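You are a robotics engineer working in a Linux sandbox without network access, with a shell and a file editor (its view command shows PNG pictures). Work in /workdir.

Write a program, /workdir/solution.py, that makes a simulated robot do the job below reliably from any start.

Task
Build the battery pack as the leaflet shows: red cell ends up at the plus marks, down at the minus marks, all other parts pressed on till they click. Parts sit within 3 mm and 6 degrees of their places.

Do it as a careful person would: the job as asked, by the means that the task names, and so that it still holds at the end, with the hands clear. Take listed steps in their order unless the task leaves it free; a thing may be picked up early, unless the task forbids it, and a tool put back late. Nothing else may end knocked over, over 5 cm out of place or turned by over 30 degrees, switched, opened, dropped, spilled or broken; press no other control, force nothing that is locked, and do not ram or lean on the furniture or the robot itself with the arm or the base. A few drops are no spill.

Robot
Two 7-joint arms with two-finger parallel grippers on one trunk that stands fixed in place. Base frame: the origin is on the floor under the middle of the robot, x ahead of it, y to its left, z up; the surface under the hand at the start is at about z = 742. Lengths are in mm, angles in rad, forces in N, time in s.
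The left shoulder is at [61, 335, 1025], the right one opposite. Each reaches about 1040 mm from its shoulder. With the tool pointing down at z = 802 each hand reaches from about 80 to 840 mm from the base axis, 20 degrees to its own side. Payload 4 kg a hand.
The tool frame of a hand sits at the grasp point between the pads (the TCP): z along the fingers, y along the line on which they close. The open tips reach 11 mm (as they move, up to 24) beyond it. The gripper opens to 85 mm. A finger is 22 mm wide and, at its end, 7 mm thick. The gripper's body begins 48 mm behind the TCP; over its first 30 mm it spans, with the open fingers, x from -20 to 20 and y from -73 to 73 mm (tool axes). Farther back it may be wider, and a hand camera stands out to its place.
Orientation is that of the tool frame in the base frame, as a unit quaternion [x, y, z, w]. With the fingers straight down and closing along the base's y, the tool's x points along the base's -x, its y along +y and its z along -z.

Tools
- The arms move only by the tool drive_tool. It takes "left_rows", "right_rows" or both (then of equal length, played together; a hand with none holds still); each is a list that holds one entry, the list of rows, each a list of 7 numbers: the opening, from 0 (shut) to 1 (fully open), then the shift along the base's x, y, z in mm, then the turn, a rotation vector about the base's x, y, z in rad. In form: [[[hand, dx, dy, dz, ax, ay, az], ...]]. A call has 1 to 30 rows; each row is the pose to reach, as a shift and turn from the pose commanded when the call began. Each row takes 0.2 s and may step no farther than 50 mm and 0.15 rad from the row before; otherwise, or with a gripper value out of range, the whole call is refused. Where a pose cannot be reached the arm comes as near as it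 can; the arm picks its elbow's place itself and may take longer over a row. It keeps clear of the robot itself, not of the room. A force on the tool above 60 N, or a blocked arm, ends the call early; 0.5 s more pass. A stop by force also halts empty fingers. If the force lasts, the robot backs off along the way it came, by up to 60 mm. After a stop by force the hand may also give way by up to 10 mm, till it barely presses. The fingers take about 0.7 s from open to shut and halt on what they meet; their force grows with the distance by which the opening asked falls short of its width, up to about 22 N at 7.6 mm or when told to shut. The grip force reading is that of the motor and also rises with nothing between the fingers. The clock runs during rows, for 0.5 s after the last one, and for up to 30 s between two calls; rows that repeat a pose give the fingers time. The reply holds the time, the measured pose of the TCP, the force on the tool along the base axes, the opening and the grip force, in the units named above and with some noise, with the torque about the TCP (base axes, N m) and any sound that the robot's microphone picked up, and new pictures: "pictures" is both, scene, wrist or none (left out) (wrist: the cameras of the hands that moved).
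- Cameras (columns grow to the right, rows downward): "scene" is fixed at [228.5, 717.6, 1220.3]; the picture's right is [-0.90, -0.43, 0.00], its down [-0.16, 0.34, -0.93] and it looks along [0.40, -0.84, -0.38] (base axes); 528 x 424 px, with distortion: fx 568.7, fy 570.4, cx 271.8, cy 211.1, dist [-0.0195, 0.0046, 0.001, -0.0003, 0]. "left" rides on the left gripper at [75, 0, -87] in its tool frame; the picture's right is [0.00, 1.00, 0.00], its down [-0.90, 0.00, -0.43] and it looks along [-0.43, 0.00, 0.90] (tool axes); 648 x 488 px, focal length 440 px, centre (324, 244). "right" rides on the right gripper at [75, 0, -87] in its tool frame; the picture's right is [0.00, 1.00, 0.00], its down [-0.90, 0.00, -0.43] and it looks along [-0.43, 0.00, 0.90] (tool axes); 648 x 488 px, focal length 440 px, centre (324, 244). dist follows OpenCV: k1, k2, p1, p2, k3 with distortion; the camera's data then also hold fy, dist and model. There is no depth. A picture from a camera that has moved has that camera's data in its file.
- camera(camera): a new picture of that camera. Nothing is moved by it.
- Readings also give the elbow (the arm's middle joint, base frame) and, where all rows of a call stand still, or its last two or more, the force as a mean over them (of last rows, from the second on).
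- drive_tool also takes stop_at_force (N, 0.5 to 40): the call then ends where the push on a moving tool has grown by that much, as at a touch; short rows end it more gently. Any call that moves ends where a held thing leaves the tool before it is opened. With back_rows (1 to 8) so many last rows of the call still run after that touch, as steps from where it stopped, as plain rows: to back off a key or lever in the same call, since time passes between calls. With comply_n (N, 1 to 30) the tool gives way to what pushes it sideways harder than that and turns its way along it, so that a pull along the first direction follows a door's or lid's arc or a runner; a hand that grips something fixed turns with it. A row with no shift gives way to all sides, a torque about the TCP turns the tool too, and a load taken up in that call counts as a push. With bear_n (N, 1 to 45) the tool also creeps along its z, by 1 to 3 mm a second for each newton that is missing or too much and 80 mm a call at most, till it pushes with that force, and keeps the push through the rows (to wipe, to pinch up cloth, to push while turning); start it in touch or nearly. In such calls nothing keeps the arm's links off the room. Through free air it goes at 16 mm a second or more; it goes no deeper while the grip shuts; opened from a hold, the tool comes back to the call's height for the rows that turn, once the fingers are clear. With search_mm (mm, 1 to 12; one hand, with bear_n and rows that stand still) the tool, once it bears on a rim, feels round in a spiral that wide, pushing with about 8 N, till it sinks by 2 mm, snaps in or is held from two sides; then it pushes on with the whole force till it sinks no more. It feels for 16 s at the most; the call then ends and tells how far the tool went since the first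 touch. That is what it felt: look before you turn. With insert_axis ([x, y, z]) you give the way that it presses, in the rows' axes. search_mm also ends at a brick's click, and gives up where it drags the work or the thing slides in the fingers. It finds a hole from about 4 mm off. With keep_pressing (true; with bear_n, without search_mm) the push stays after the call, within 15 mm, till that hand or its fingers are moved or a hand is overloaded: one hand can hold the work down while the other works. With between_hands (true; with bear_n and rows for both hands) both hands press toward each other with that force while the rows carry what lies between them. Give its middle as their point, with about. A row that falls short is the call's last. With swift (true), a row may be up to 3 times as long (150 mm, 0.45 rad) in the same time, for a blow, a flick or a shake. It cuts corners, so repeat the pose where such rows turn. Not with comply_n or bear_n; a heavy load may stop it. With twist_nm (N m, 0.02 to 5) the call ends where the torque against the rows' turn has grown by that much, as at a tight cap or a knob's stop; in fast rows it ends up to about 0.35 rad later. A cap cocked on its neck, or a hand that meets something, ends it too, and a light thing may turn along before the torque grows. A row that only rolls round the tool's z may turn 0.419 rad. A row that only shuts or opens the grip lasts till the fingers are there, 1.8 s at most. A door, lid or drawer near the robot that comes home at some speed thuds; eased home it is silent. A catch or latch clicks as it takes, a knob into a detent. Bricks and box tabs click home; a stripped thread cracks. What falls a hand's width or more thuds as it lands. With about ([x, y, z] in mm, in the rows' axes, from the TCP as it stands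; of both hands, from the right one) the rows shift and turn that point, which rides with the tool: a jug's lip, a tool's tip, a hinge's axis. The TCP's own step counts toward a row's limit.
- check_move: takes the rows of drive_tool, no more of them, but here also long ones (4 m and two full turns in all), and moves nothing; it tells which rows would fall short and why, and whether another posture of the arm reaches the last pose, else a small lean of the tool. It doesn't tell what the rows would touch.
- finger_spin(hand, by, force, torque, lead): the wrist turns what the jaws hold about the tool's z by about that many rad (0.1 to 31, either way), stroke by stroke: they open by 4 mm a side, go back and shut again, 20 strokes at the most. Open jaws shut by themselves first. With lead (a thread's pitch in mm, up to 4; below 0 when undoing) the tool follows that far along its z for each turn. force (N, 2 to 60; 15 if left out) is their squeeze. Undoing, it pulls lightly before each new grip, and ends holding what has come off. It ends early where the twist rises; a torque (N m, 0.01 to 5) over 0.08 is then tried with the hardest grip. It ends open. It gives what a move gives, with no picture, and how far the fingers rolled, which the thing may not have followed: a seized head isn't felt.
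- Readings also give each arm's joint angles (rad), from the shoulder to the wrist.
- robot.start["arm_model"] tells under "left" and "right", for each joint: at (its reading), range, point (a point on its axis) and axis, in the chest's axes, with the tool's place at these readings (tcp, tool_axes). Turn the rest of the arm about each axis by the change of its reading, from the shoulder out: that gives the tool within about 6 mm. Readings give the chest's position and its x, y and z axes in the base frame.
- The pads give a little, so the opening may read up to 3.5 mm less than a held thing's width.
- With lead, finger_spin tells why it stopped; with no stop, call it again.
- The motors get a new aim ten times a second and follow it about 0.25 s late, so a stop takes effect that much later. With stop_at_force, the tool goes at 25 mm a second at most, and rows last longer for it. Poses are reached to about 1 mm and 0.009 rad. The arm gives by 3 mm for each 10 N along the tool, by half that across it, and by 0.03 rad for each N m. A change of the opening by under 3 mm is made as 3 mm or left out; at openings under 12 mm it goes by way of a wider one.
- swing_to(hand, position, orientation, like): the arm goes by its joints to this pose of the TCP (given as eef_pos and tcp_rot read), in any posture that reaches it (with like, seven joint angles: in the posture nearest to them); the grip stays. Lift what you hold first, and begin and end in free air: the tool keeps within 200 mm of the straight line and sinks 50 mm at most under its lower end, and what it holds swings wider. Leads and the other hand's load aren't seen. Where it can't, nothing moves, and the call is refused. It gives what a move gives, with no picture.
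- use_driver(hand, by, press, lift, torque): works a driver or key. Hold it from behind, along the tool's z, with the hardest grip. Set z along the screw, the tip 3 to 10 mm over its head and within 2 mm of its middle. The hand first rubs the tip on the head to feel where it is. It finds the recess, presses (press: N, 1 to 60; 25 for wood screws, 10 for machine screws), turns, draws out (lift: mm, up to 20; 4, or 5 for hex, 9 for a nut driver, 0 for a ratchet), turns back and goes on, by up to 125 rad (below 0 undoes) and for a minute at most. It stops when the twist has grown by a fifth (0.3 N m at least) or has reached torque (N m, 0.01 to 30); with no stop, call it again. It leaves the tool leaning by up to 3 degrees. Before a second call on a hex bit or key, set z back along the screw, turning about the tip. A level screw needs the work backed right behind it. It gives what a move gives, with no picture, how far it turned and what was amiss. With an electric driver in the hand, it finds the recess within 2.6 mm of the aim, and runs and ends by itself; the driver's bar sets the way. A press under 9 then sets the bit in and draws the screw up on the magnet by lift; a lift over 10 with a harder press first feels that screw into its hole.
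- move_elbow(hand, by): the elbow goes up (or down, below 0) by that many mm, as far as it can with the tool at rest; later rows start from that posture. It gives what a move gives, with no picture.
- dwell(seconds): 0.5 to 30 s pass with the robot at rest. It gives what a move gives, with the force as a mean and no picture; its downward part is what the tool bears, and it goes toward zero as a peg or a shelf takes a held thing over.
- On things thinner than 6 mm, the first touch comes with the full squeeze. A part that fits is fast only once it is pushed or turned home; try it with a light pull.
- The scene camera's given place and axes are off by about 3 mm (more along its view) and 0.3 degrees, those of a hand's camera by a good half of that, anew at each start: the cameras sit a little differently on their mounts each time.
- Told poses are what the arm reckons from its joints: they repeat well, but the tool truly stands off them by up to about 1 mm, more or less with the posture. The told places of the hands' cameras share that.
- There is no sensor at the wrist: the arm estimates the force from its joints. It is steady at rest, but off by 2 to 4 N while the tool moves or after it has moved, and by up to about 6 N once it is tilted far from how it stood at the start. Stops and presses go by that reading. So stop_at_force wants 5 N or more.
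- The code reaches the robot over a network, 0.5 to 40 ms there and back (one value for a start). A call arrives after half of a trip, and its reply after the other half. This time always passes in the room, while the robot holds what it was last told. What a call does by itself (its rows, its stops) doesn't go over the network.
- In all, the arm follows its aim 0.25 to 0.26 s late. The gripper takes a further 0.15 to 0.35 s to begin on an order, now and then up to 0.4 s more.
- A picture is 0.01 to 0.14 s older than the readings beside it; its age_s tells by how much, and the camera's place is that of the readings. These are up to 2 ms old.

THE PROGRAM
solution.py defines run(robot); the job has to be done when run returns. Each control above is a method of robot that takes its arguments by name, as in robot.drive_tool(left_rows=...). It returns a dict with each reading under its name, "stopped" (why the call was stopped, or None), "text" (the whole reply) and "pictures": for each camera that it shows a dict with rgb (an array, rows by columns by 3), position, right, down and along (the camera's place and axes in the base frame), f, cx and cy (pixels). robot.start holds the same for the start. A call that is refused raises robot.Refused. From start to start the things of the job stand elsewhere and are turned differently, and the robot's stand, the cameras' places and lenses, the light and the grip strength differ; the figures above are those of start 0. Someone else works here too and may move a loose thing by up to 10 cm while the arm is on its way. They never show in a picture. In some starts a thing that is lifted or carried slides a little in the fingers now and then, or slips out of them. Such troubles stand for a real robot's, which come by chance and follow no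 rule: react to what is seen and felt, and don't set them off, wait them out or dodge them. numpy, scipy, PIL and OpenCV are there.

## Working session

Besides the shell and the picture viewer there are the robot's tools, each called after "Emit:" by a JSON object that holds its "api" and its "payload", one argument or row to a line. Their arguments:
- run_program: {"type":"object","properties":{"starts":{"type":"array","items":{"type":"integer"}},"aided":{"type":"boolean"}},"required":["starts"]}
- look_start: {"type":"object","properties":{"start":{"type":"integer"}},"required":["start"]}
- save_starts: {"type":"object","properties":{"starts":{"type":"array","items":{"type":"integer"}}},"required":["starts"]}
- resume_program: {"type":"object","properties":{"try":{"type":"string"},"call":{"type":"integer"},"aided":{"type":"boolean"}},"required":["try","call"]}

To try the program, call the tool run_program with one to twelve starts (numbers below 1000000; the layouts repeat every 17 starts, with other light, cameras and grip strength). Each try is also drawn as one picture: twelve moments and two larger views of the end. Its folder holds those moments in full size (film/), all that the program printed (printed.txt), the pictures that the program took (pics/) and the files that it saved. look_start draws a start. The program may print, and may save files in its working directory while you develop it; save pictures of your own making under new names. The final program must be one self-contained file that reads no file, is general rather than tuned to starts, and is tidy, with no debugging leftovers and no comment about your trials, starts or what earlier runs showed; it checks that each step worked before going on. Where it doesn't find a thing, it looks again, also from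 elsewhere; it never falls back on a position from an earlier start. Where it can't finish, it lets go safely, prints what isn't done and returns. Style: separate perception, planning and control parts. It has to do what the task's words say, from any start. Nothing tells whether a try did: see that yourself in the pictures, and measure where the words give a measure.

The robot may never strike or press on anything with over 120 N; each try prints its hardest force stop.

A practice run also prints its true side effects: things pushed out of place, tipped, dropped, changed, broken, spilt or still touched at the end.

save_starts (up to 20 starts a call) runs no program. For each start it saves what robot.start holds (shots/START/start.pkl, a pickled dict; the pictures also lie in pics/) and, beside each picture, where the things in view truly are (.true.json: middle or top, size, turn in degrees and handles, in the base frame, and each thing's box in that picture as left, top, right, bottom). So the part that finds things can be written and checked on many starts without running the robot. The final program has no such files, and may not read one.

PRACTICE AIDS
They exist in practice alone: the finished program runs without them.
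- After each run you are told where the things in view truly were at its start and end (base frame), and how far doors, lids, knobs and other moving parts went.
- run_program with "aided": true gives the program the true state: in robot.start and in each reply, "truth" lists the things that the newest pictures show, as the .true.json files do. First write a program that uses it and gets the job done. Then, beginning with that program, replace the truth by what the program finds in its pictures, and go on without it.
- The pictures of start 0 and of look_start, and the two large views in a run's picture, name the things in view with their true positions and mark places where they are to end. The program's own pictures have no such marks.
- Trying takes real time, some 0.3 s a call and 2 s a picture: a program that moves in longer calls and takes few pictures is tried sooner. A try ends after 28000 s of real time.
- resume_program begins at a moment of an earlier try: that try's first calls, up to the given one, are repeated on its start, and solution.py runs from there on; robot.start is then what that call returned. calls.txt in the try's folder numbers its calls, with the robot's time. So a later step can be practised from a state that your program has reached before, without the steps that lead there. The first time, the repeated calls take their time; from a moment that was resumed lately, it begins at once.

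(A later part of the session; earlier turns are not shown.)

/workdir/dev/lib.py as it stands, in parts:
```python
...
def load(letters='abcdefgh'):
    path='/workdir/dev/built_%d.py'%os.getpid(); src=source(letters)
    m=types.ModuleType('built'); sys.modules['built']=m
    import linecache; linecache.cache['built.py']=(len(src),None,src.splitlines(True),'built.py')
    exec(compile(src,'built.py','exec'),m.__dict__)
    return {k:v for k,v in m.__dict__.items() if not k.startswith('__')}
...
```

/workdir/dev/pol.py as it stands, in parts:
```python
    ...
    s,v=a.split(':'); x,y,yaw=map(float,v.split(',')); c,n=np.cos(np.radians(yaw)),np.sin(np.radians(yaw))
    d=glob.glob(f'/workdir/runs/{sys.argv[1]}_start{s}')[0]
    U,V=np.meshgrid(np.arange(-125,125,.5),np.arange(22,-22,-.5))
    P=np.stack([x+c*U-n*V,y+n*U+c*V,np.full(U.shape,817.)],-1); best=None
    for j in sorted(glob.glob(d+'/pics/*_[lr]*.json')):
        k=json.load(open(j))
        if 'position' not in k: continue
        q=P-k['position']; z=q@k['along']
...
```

View /workdir/runs/059_start1028/film.png

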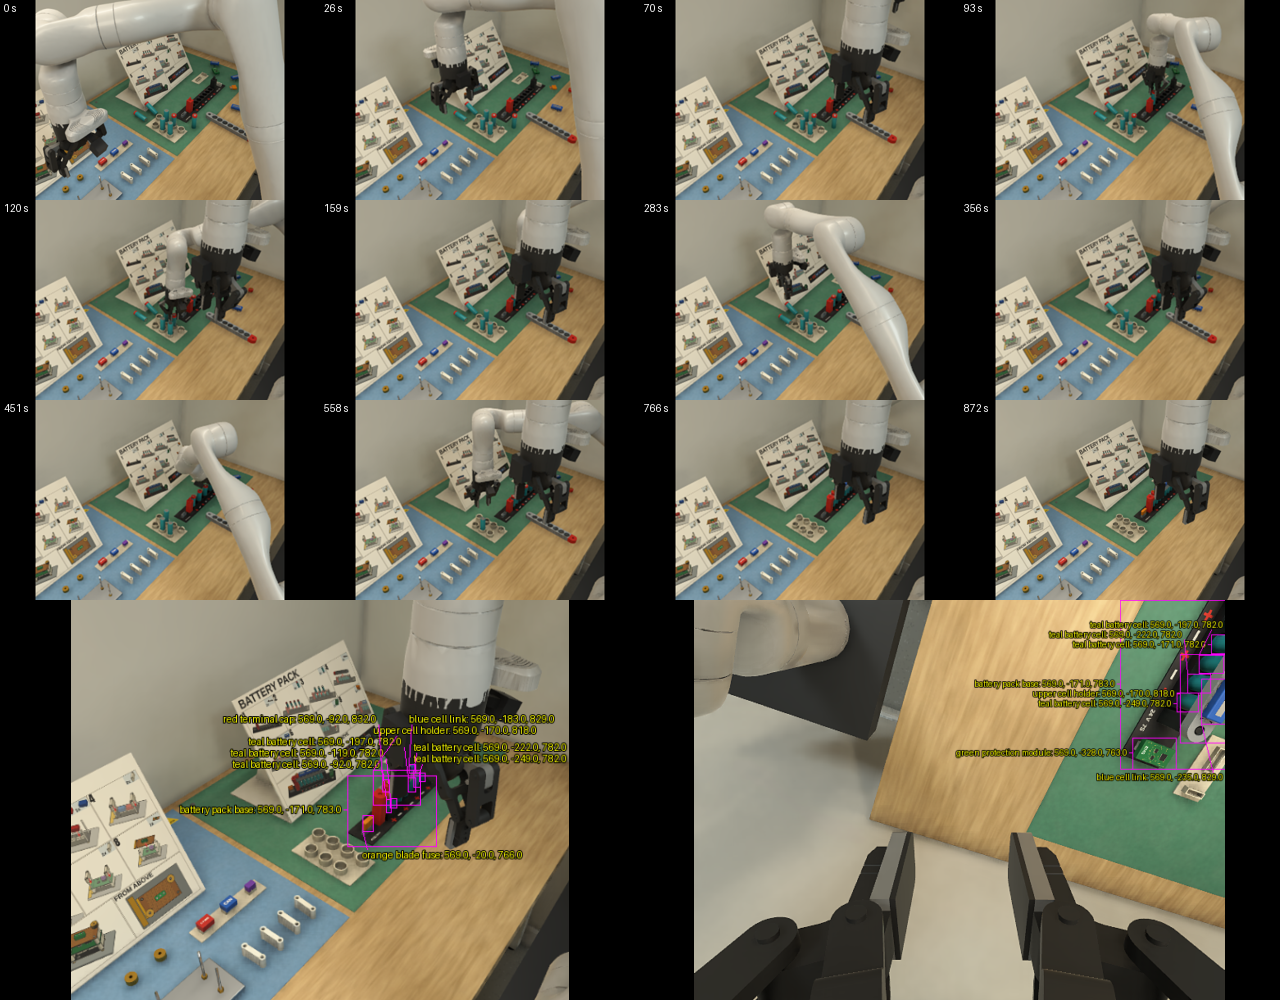

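```bash
cd /workdir && cat runs/059_start1028/printed.txt; ls runs/059_start1028/pics | grep png | tail -12; python dev/pol.py 059 1022:673,-181,-90 1023:561,-113,-95 1024:616,-113,-92 1025:352,29,-85 1026:388,-23,-113 1027:585,-190,-91 1028:569,-171,-90 1030:546,-90,-96 1033:492,-173,-130 1036:667,-72,-92
cat > dev/endview.py <<'E'
"""python dev/endview.py RUN start:x,y,yaw ... : top view of the finished pack from each try's latest hand picture that shows all of it"""
import sys,glob,json,numpy as np,cv2
rows=[]
for a in sys.argv[2:]:
    s,v=a.split(':'); x,y,yaw=map(float,v.split(',')); c,n=np.cos(np.radians(yaw)),np.sin(np.radians(yaw))
    d=glob.glob(f'/workdir/runs/{sys.argv[1]}_start{s}')[0]
    U,V=np.meshgrid(np.arange(-125,125,.4),np.arange(35,-35,-.4))
    P=np.stack([x+c*U-n*V,y+n*U+c*V,np.full(U.shape,835.)],-1); best=None
    for j in sorted(glob.glob(d+'/pics/*_[lr]*.json')):
        k=json.load(open(j))
        if 'position' not in k: continue
        q=P-k['position']; z=q@k['along']
        u,w=k['cx']+k['f']*(q@k['right'])/z,k['cy']+k['f']*(q@k['down'])/z
        m=(abs(U)<92)&(abs(V)<10)
        if z.min()<30 or z.max()>500: continue
        if ((u[m]>0)&(u[m]<647)&(w[m]>0)&(w[m]<400)).mean()<.97: continue
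        best=(cv2.remap(cv2.imread(j[:-4]+'png'),u.astype('f4'),w.astype('f4'),cv2.INTER_LINEAR),j.split('/')[-1])
    last=sorted(glob.glob(d+'/pics/*_[lr]*.json'))[-1].split('/')[-1]
    cv2.putText(best[0],f'{s} {best[1][:-5]} of {last[:-5]}',(2,12),0,.45,(0,255,255)); rows.append(best[0])
rows+=[np.zeros_like(rows[0])]*(len(rows)%2)
cv2.imwrite('/workdir/pics/end.png',np.vstack([np.hstack(rows[i:i+2]) for i in range(0,len(rows),2)]))
E
python dev/endview.py 059 1022:673,-181,-90 1023:561,-113,-95 1024:616,-113,-92 1025:352,29,-85 1026:388,-23,-113 1027:585,-190,-91 1028:569,-171,-90 1030:546,-90,-96 1033:492,-173,-130 1036:667,-72,-92
```

```text
Setback with cell 3 (red end up): the cell slipped out of the hand.
Setback with cell 5 (red end up): the cell slipped out of the hand.
Setback with cell 6 (red end down): the cell slipped out of the hand.
The battery pack is built.
364_right.png
370_right.png
372_right.png
377_right.png
383_right.png
392_right.png
394_right.png
401_right.png
408_right.png
416_right.png
418_right.png
426_right.png
```

View /workdir/pics/pol.png

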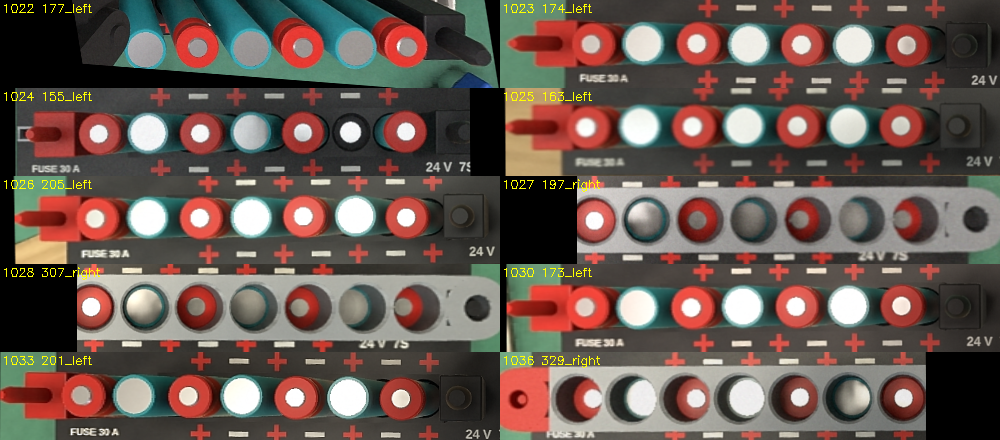

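View /workdir/pics/end.png

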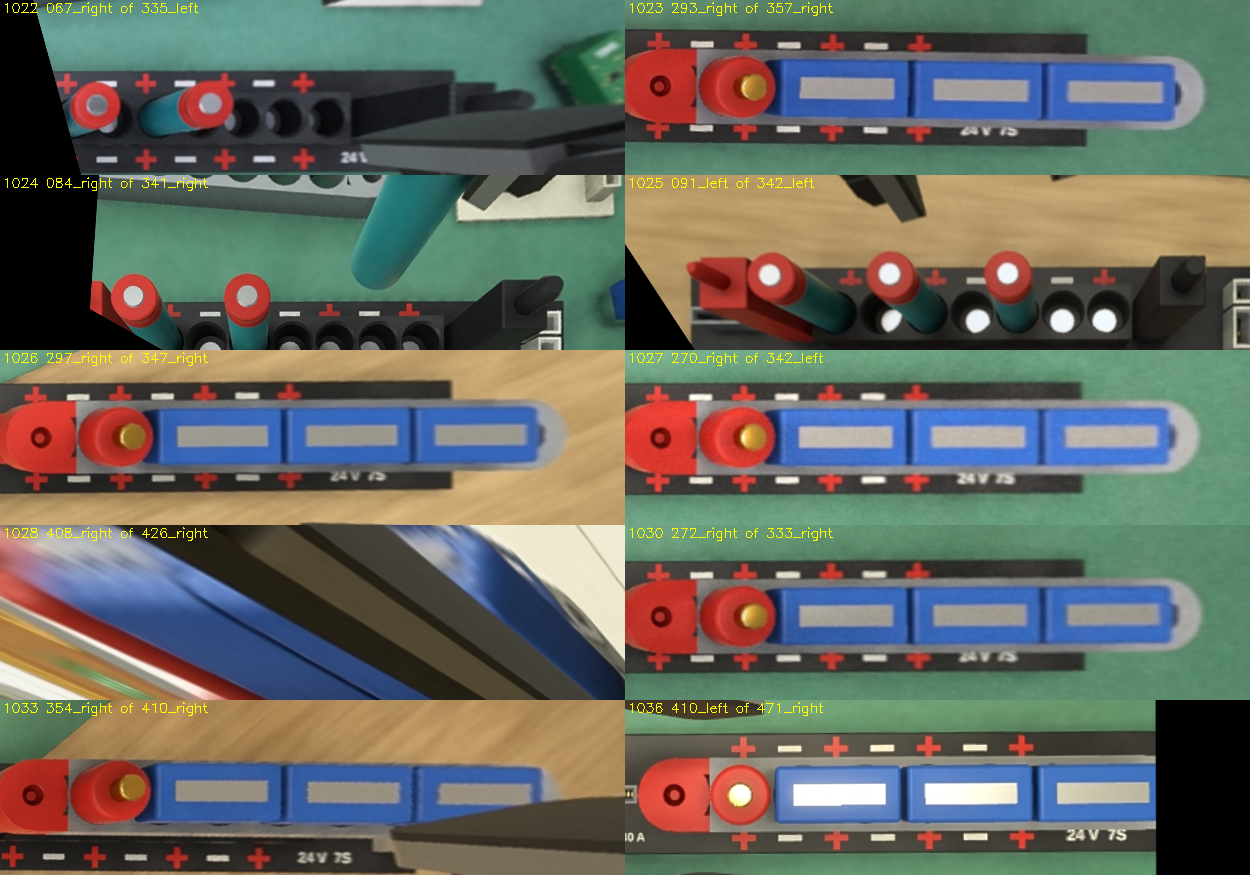

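```bash
cd /workdir && cat > dev/sheet4.py <<'E'
import sys,glob,cv2,numpy as np
d,lo,hi,out=sys.argv[1],int(sys.argv[2]),int(sys.argv[3]),sys.argv[4]
fs=[f for f in sorted(glob.glob(f'runs/{d}/pics/*_[lr]*.png')) if lo<=int(f.split('/')[-1][:3])<=hi]
T=[]
for f in fs:
    im=cv2.resize(cv2.imread(f),(324,244),interpolation=cv2.INTER_AREA); cv2.putText(im,f.split('/')[-1][:-4],(2,12),0,.45,(0,255,255)); T.append(im)
T+=[np.zeros_like(T[0])]*(-len(T)%4)
cv2.imwrite(out,np.vstack([np.hstack(T[i:i+4]) for i in range(0,len(T),4)])); print(len(fs))
E
python dev/sheet4.py 059_start1028 345 426 pics/s1028.png; python dev/sheet4.py 059_start1024 155 215 pics/s1024.png; python dev/sheet4.py 059_start1022 177 235 pics/s1022.png; python dev/sheet4.py 059_start1025 262 342 pics/s1025.png
```

```text
16
13
11
13
```

View /workdir/pics/s1028.png

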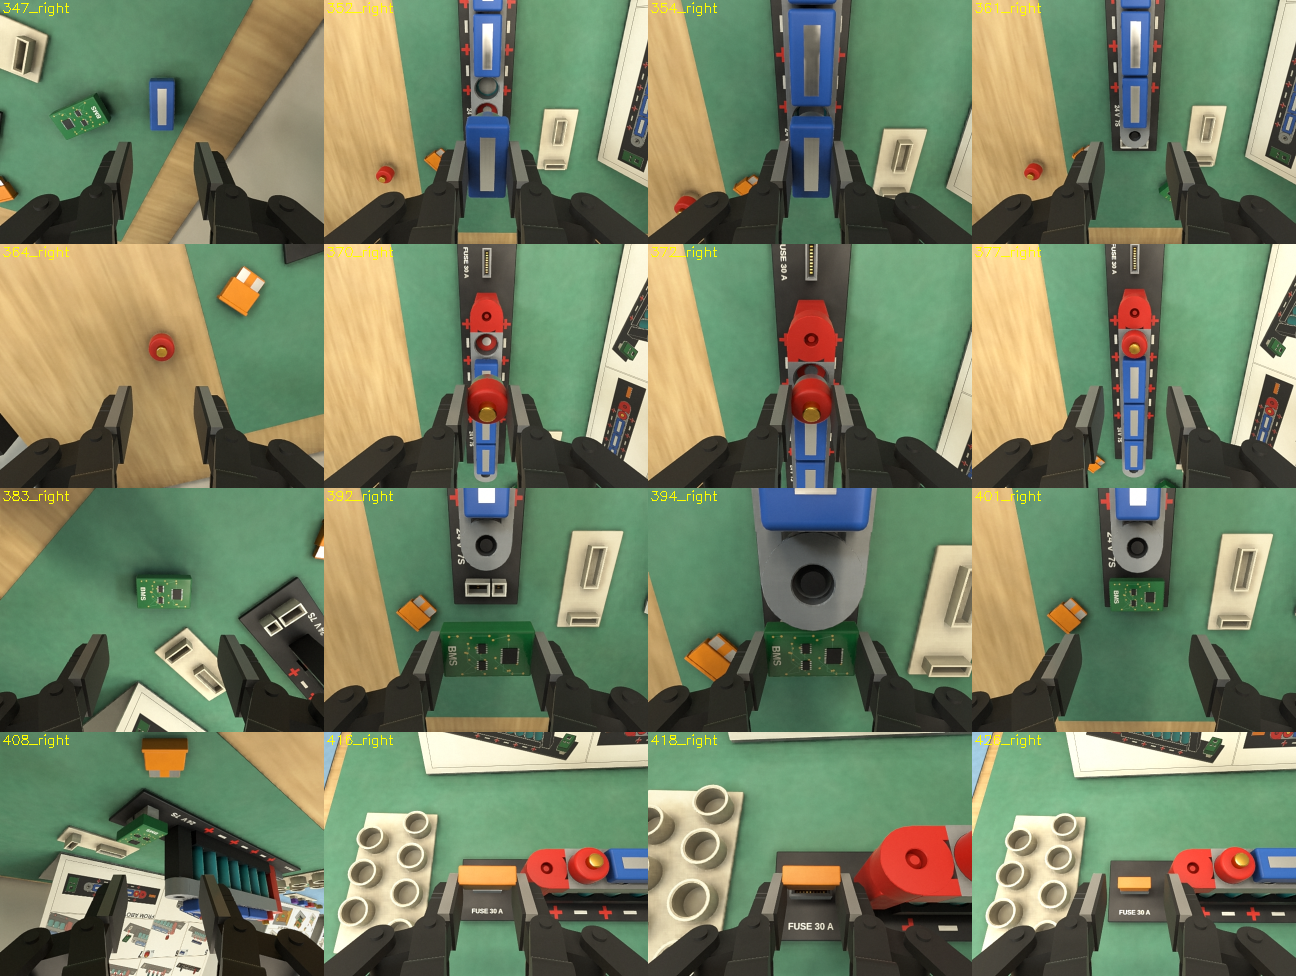

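View /workdir/pics/s1024.png

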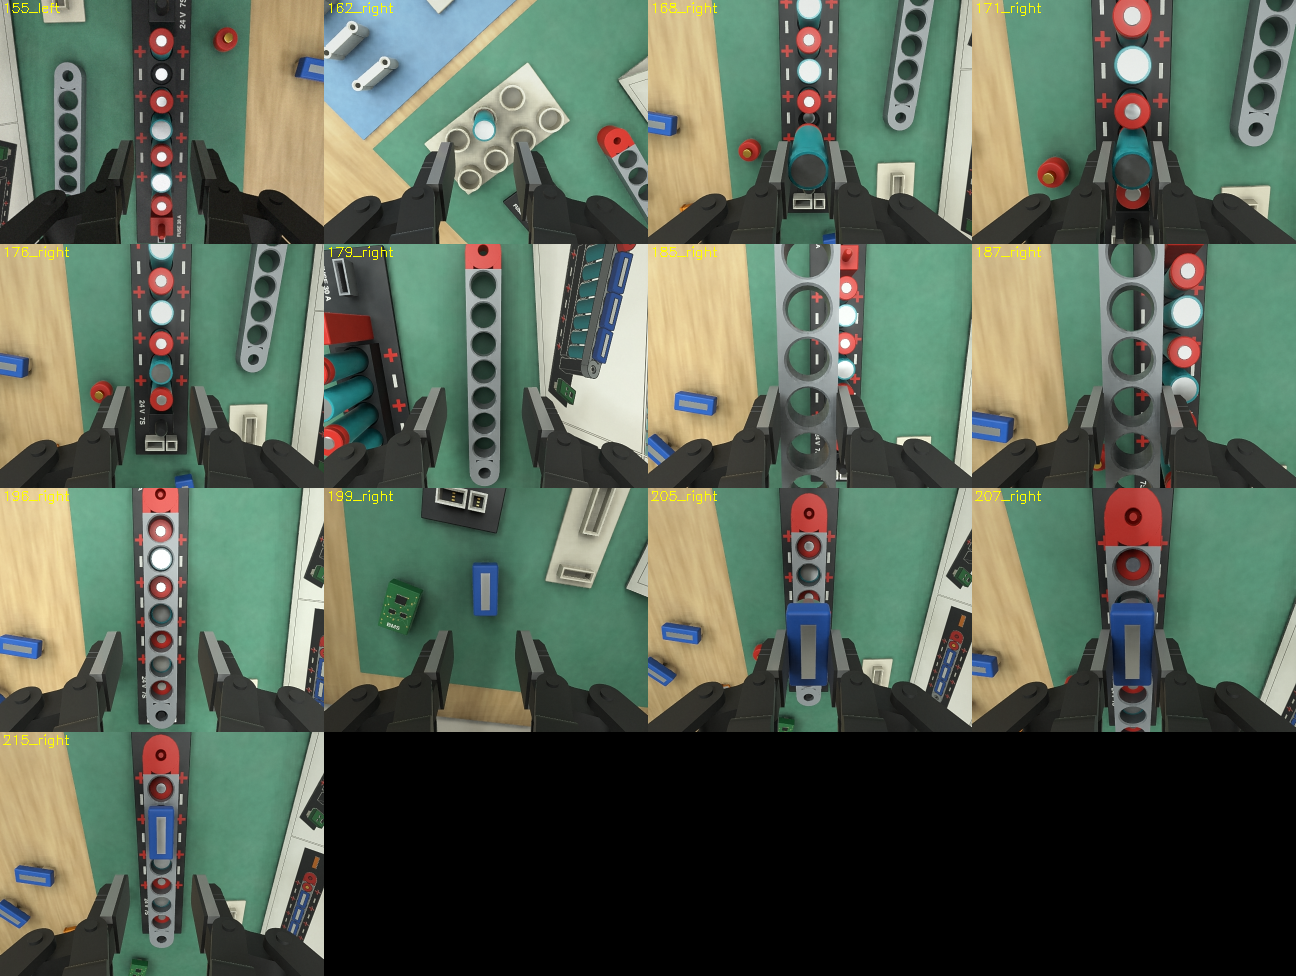

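View /workdir/pics/s1022.png

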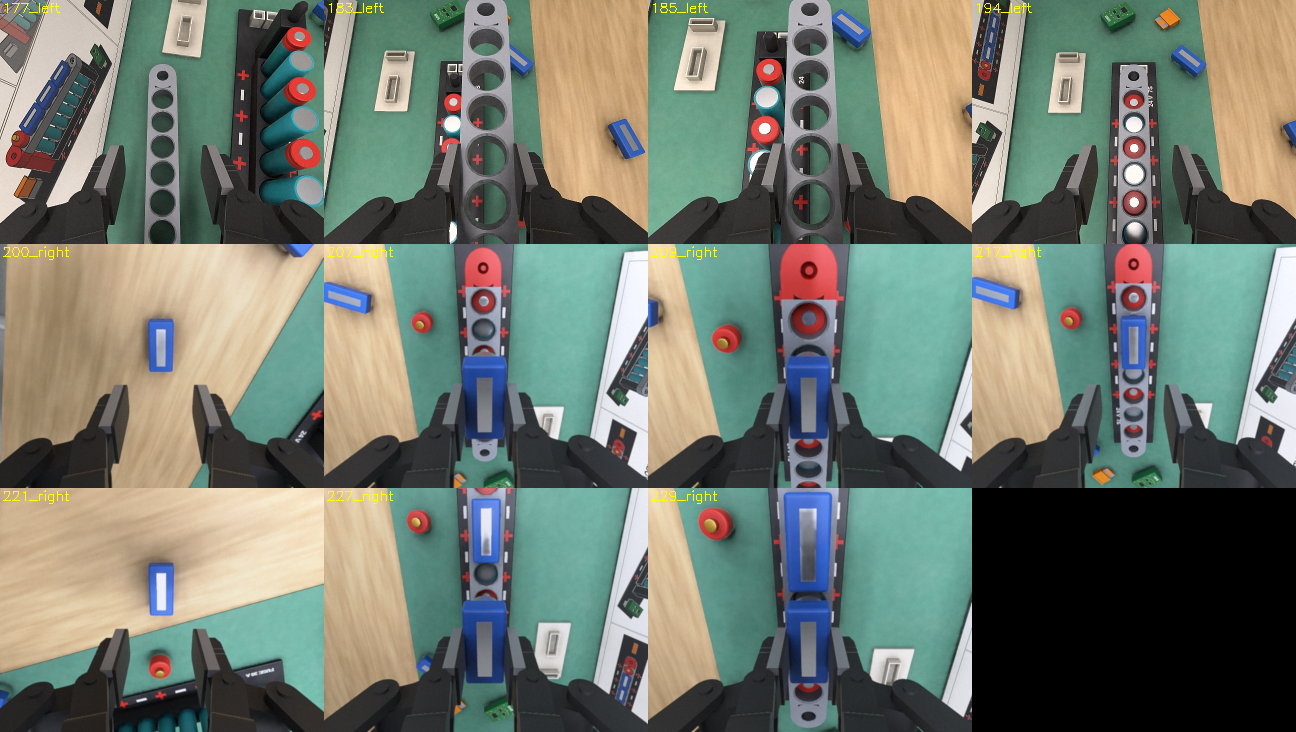

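View /workdir/pics/s1025.png

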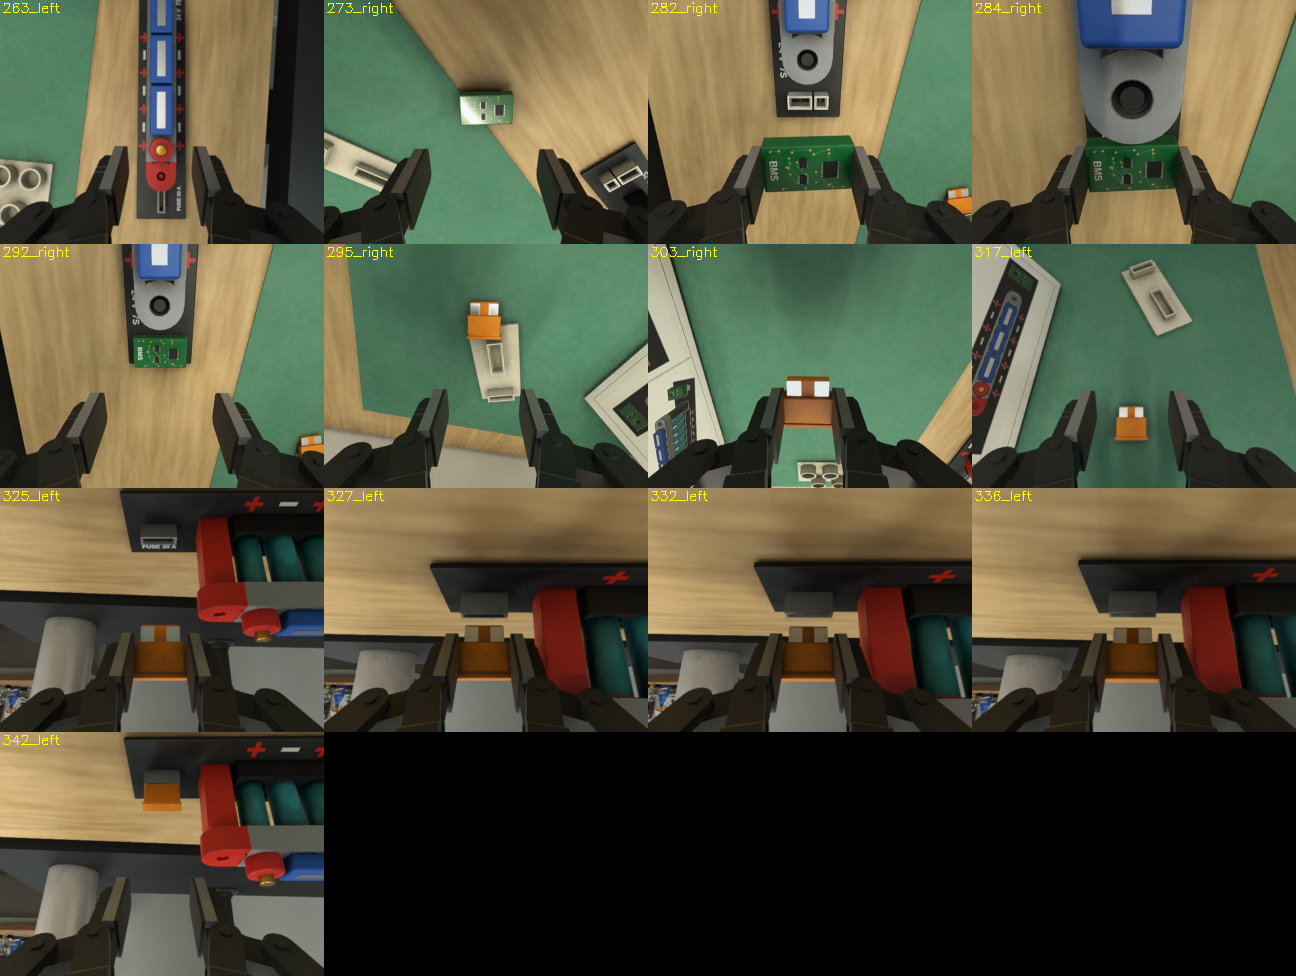

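```bash
cd /workdir && for s in 1022 1023 1024 1025 1026 1027 1028 1030 1033 1036; do echo "== $s $(cmp solution.py runs/059_start$s/solution.py && echo same-file) $(tail -1 runs/059_start$s/calls.txt | cut -c1-60)"; cat runs/059_start$s/printed.txt; done; python dev/sheet4.py 059_start1036 195 329 pics/s1036.png; grep -n -i "click" runs/059_start1036/calls.txt | head; grep -n "open(\|import " solution.py
```

```text
== 1022 same-file 294 574.1 s swing_to
The battery pack is built.
== 1023 same-file 314 597.3 s swing_to
Setback with cell 1 (red end up): the cell slipped out of the hand.
The battery pack is built.
== 1024 same-file 303 616.4 s swing_to
The battery pack is built.
== 1025 same-file 301 601.2 s swing_to
The battery pack is built.
== 1026 same-file 307 656.9 s swing_to
Setback with cell 7 (red end up): the fingers missed the cell.
Setback with cell 2 (red end down): the cell slipped out of the hand.
The battery pack is built.
== 1027 same-file 299 586.9 s swing_to
The battery pack is built.
== 1028 same-file 383 871.7 s swing_to
Setback with cell 3 (red end up): the cell slipped out of the hand.
Setback with cell 5 (red end up): the cell slipped out of the hand.
Setback with cell 6 (red end down): the cell slipped out of the hand.
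The battery pack is built.
== 1030 same-file 290 565.6 s swing_to
The battery pack is built.
== 1033 same-file 366 739.5 s swing_to
Setback with cell 7 (red end up): the cell slipped out of the hand.
The battery pack is built.
== 1036 same-file 427 907.0 s swing_to
Setback with the holder: the holder is not where it was.
Setback with the holder: the holder would not go in.
Setback with the holder: the holder is not where it was.
The battery pack is built.
22
13:import copy
14:import itertools
15:import math
16:import re
17:from contextlib import contextmanager, suppress
18:from dataclasses import dataclass, replace
19:from functools import cached_property, lru_cache
21:import cv2
22:import numpy as np
23:from scipy.sparse.csgraph import dijkstra
24:from scipy.spatial.transform import Rotation
```

View /workdir/runs/059_start1036/film.png

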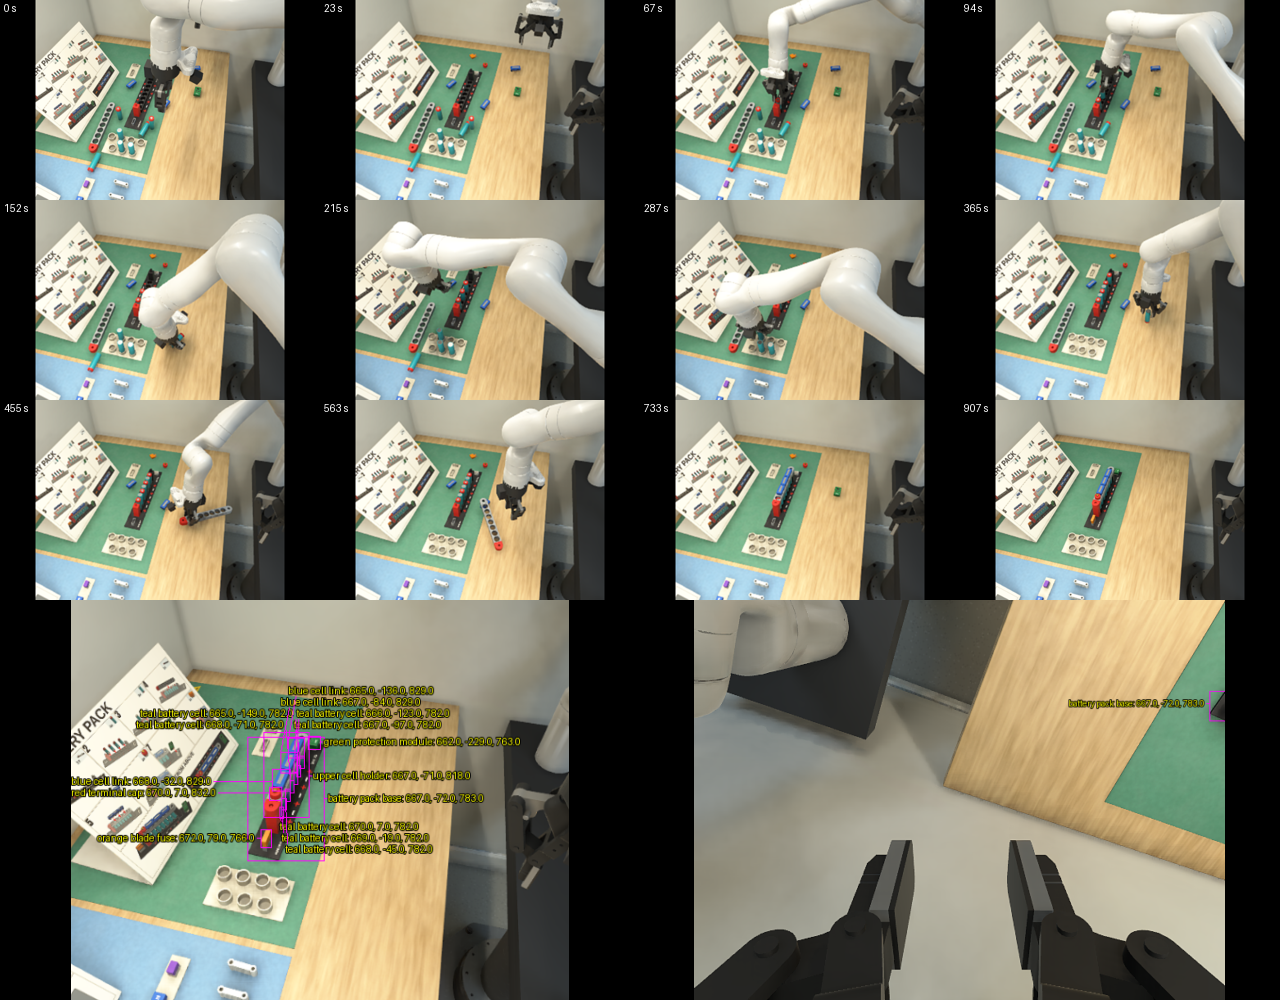

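View /workdir/pics/s1036.png

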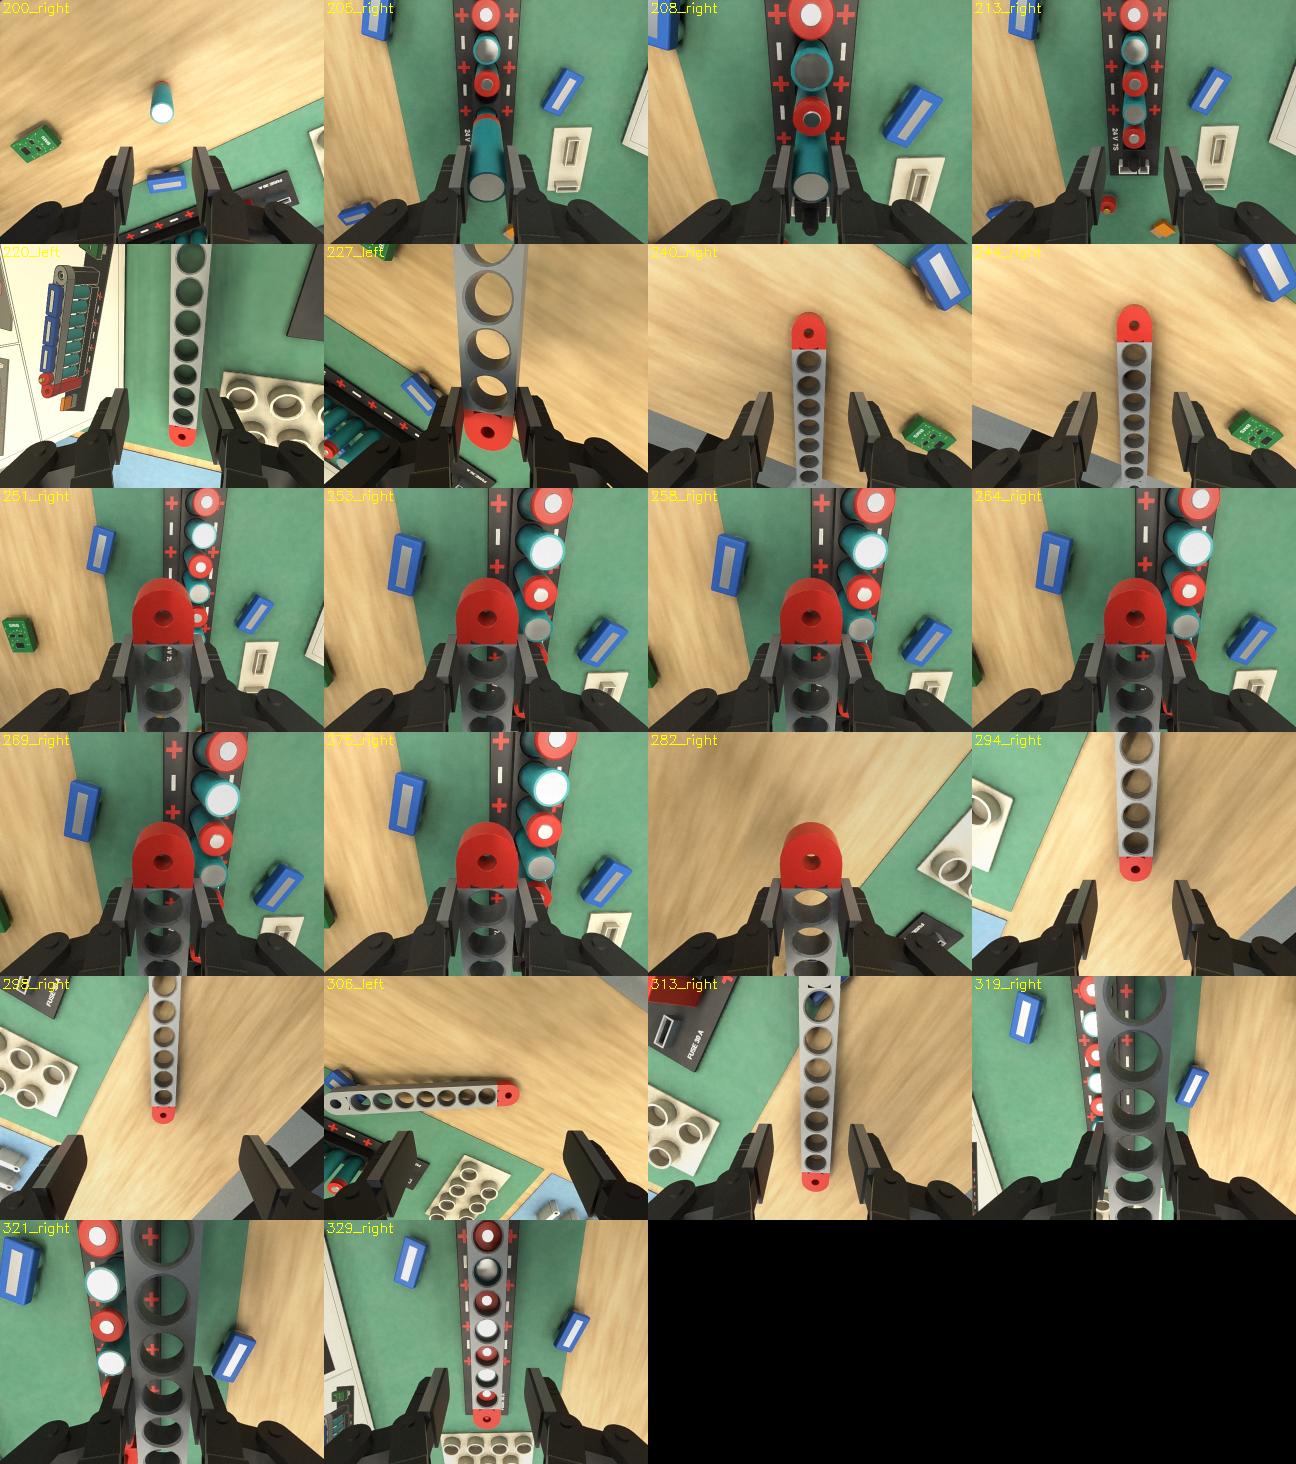

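```bash
cd /workdir && ls src dev | head -120; wc -l src/* solution.py; grep -n -i "holder" src/*.py | head -120
```

```text
dev:
__pycache__
a0.txt
a1.txt
b1.py
ba.py
ba0.npy
c1.py
cache.py
cal.py
cal_cap.png
cal_fuse.png
cal_link.png
cal_module.png
chk.py
clean.py
col.pkl
col.py
col2.py
cov.py
cover.py
cover2.py
d1.py
d2.py
d3.py
d4.py
d5.py
d6.py
dall.sh
drift.py
endview.py
f1.py
final.py
final_v10.py
final_v6.py
final_v8.py
force.py
hide.py
ho.py
ih.py
ih2.py
ih3.py
k1.py
k2.py
k3.py
k4.py
l1.py
l2.py
l3.py
lay.py
lay2.py
lib.py
lint.py
log.sh
m1.png
m2.png
m3.png
make.sh
map.py
meas.py
mem.py
mem2.py
mont.py
mv.py
mv0.txt
mv1.txt
mv2.py
o1.py
o2.py
o3.py
o4.py
o5.py
o6.py
o7.py
o8.py
o9.py
ov.py
p1.py
p2.py
pc.py
pc2.py
pk.py
pl.py
pl2.py
pl3.py
pl4.py
pol.py
q1.py
q2.py
resume.py
resume2.py
rg.py
rg2.py
sd.py
sh.sh
sheet4.py
side.py
side.txt
src_v1
src_v10
src_v2
src_v3
src_v4
src_v5
src_v6
src_v7
src_v8
st.py
stress.py
sv.py
sw.py
syn.py
syn0.txt
syn1.txt
syn2.py
syn2.txt
syn3.py
syn4.py
synl.sh
   220 src/a_head.py
   189 src/b_shapes.py
   335 src/c_vision.py
   342 src/d_scene.py
   199 src/e_arm.py
   294 src/f_plan.py
    74 src/g_rig.py
   463 src/h_build.py
  2075 solution.py
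  4191 total
src/b_shapes.py:41:def holder_solids():
src/b_shapes.py:54:HOLDER = Shape(holder_solids(), spacing=6.0)
src/b_shapes.py:151:    Kind("holder", HOLDER, 1, [(RED, (-107, 0, 12), 22)], [UPRIGHT, ON_SIDE], steady=1),
src/b_shapes.py:183:         Seat("the holder", KINDS["holder"], shift(0, 0, 66), 17, 6, (13, 0, 18), peek=35.0,
src/f_plan.py:45:    "holder": [grip for x in (0, -40, 40, -75, 75) for rolls, reach in (((0,), 5.5), (ASKEW, -1))
```

```bash
cd /workdir && sed -n 170,290p runs/059_start1036/calls.txt | cut -c1-160
```

```text
170 373.4 s camera
171 377.6 s drive_tool
172 378.9 s drive_tool
173 380.7 s drive_tool
174 383.4 s swing_to
175 383.4 s camera
176 387.2 s drive_tool
177 387.2 s camera
178 388.4 s drive_tool
179 393.8 s drive_tool
180 395.1 s drive_tool
181 396.8 s drive_tool
182 396.8 s camera
183 401.3 s swing_to
184 403.5 s swing_to
185 406.0 s swing_to
186 408.4 s swing_to
187 409.6 s drive_tool
188 409.6 s camera
189 413.8 s drive_tool
190 415.4 s drive_tool
191 417.1 s drive_tool
192 419.5 s swing_to
193 421.6 s swing_to
194 422.6 s swing_to
195 422.6 s camera
196 424.1 s drive_tool
197 427.0 s drive_tool
198 429.9 s drive_tool
199 430.8 s drive_tool
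200 432.6 s drive_tool
201 435.5 s swing_to
202 438.2 s swing_to
203 441.0 s swing_to
204 443.8 s swing_to
205 446.5 s swing_to
206 447.6 s drive_tool
207 447.6 s camera
208 448.7 s drive_tool
209 449.7 s swing_to
210 450.4 s drive_tool
211 450.4 s camera
212 454.7 s drive_tool
213 456.5 s drive_tool
214 458.2 s drive_tool
215 461.0 s swing_to
216 463.6 s swing_to
217 463.6 s camera
218 468.2 s drive_tool
219 468.2 s camera
220 470.8 s drive_tool
221 471.5 s drive_tool
222 476.1 s drive_tool
223 477.6 s drive_tool
224 477.6 s camera
225 480.1 s drive_tool
226 480.8 s drive_tool
227 485.4 s drive_tool
228 486.9 s drive_tool
229 486.9 s camera
230 489.5 s drive_tool
231 490.2 s drive_tool
232 494.5 s drive_tool
233 496.0 s drive_tool
234 496.0 s camera
235 498.8 s drive_tool
236 499.5 s drive_tool
237 503.9 s drive_tool
238 505.4 s drive_tool
239 505.4 s camera
240 508.1 s drive_tool
241 508.8 s drive_tool
242 513.3 s drive_tool
243 514.8 s drive_tool
244 516.3 s drive_tool
245 520.1 s swing_to
246 520.2 s camera
247 521.5 s drive_tool
248 524.5 s drive_tool
249 527.0 s drive_tool
250 528.1 s drive_tool
251 529.8 s drive_tool
252 533.0 s swing_to
253 535.9 s swing_to
254 538.9 s swing_to
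255 541.8 s swing_to
256 542.5 s drive_tool
257 542.5 s camera
258 543.6 s drive_tool
259 544.8 s swing_to
260 546.1 s drive_tool
261 546.1 s camera
262 549.6 s swing_to
263 553.0 s swing_to
264 556.4 s swing_to
265 559.8 s swing_to
266 562.7 s swing_to
267 564.0 s drive_tool
268 564.1 s camera
269 569.8 s swing_to
270 573.3 s swing_to
271 576.8 s swing_to
272 580.3 s swing_to
273 583.7 s swing_to
274 585.0 s drive_tool
275 585.0 s camera
276 589.2 s drive_tool
277 591.1 s drive_tool
278 592.8 s drive_tool
279 594.4 s swing_to
280 594.4 s camera
281 599.2 s drive_tool
282 599.2 s camera
283 601.1 s drive_tool
284 601.8 s drive_tool
285 607.2 s drive_tool
286 610.7 s drive_tool
287 611.4 s drive_tool
288 612.5 s drive_tool
289 614.2 s drive_tool
290 614.2 s camera
```

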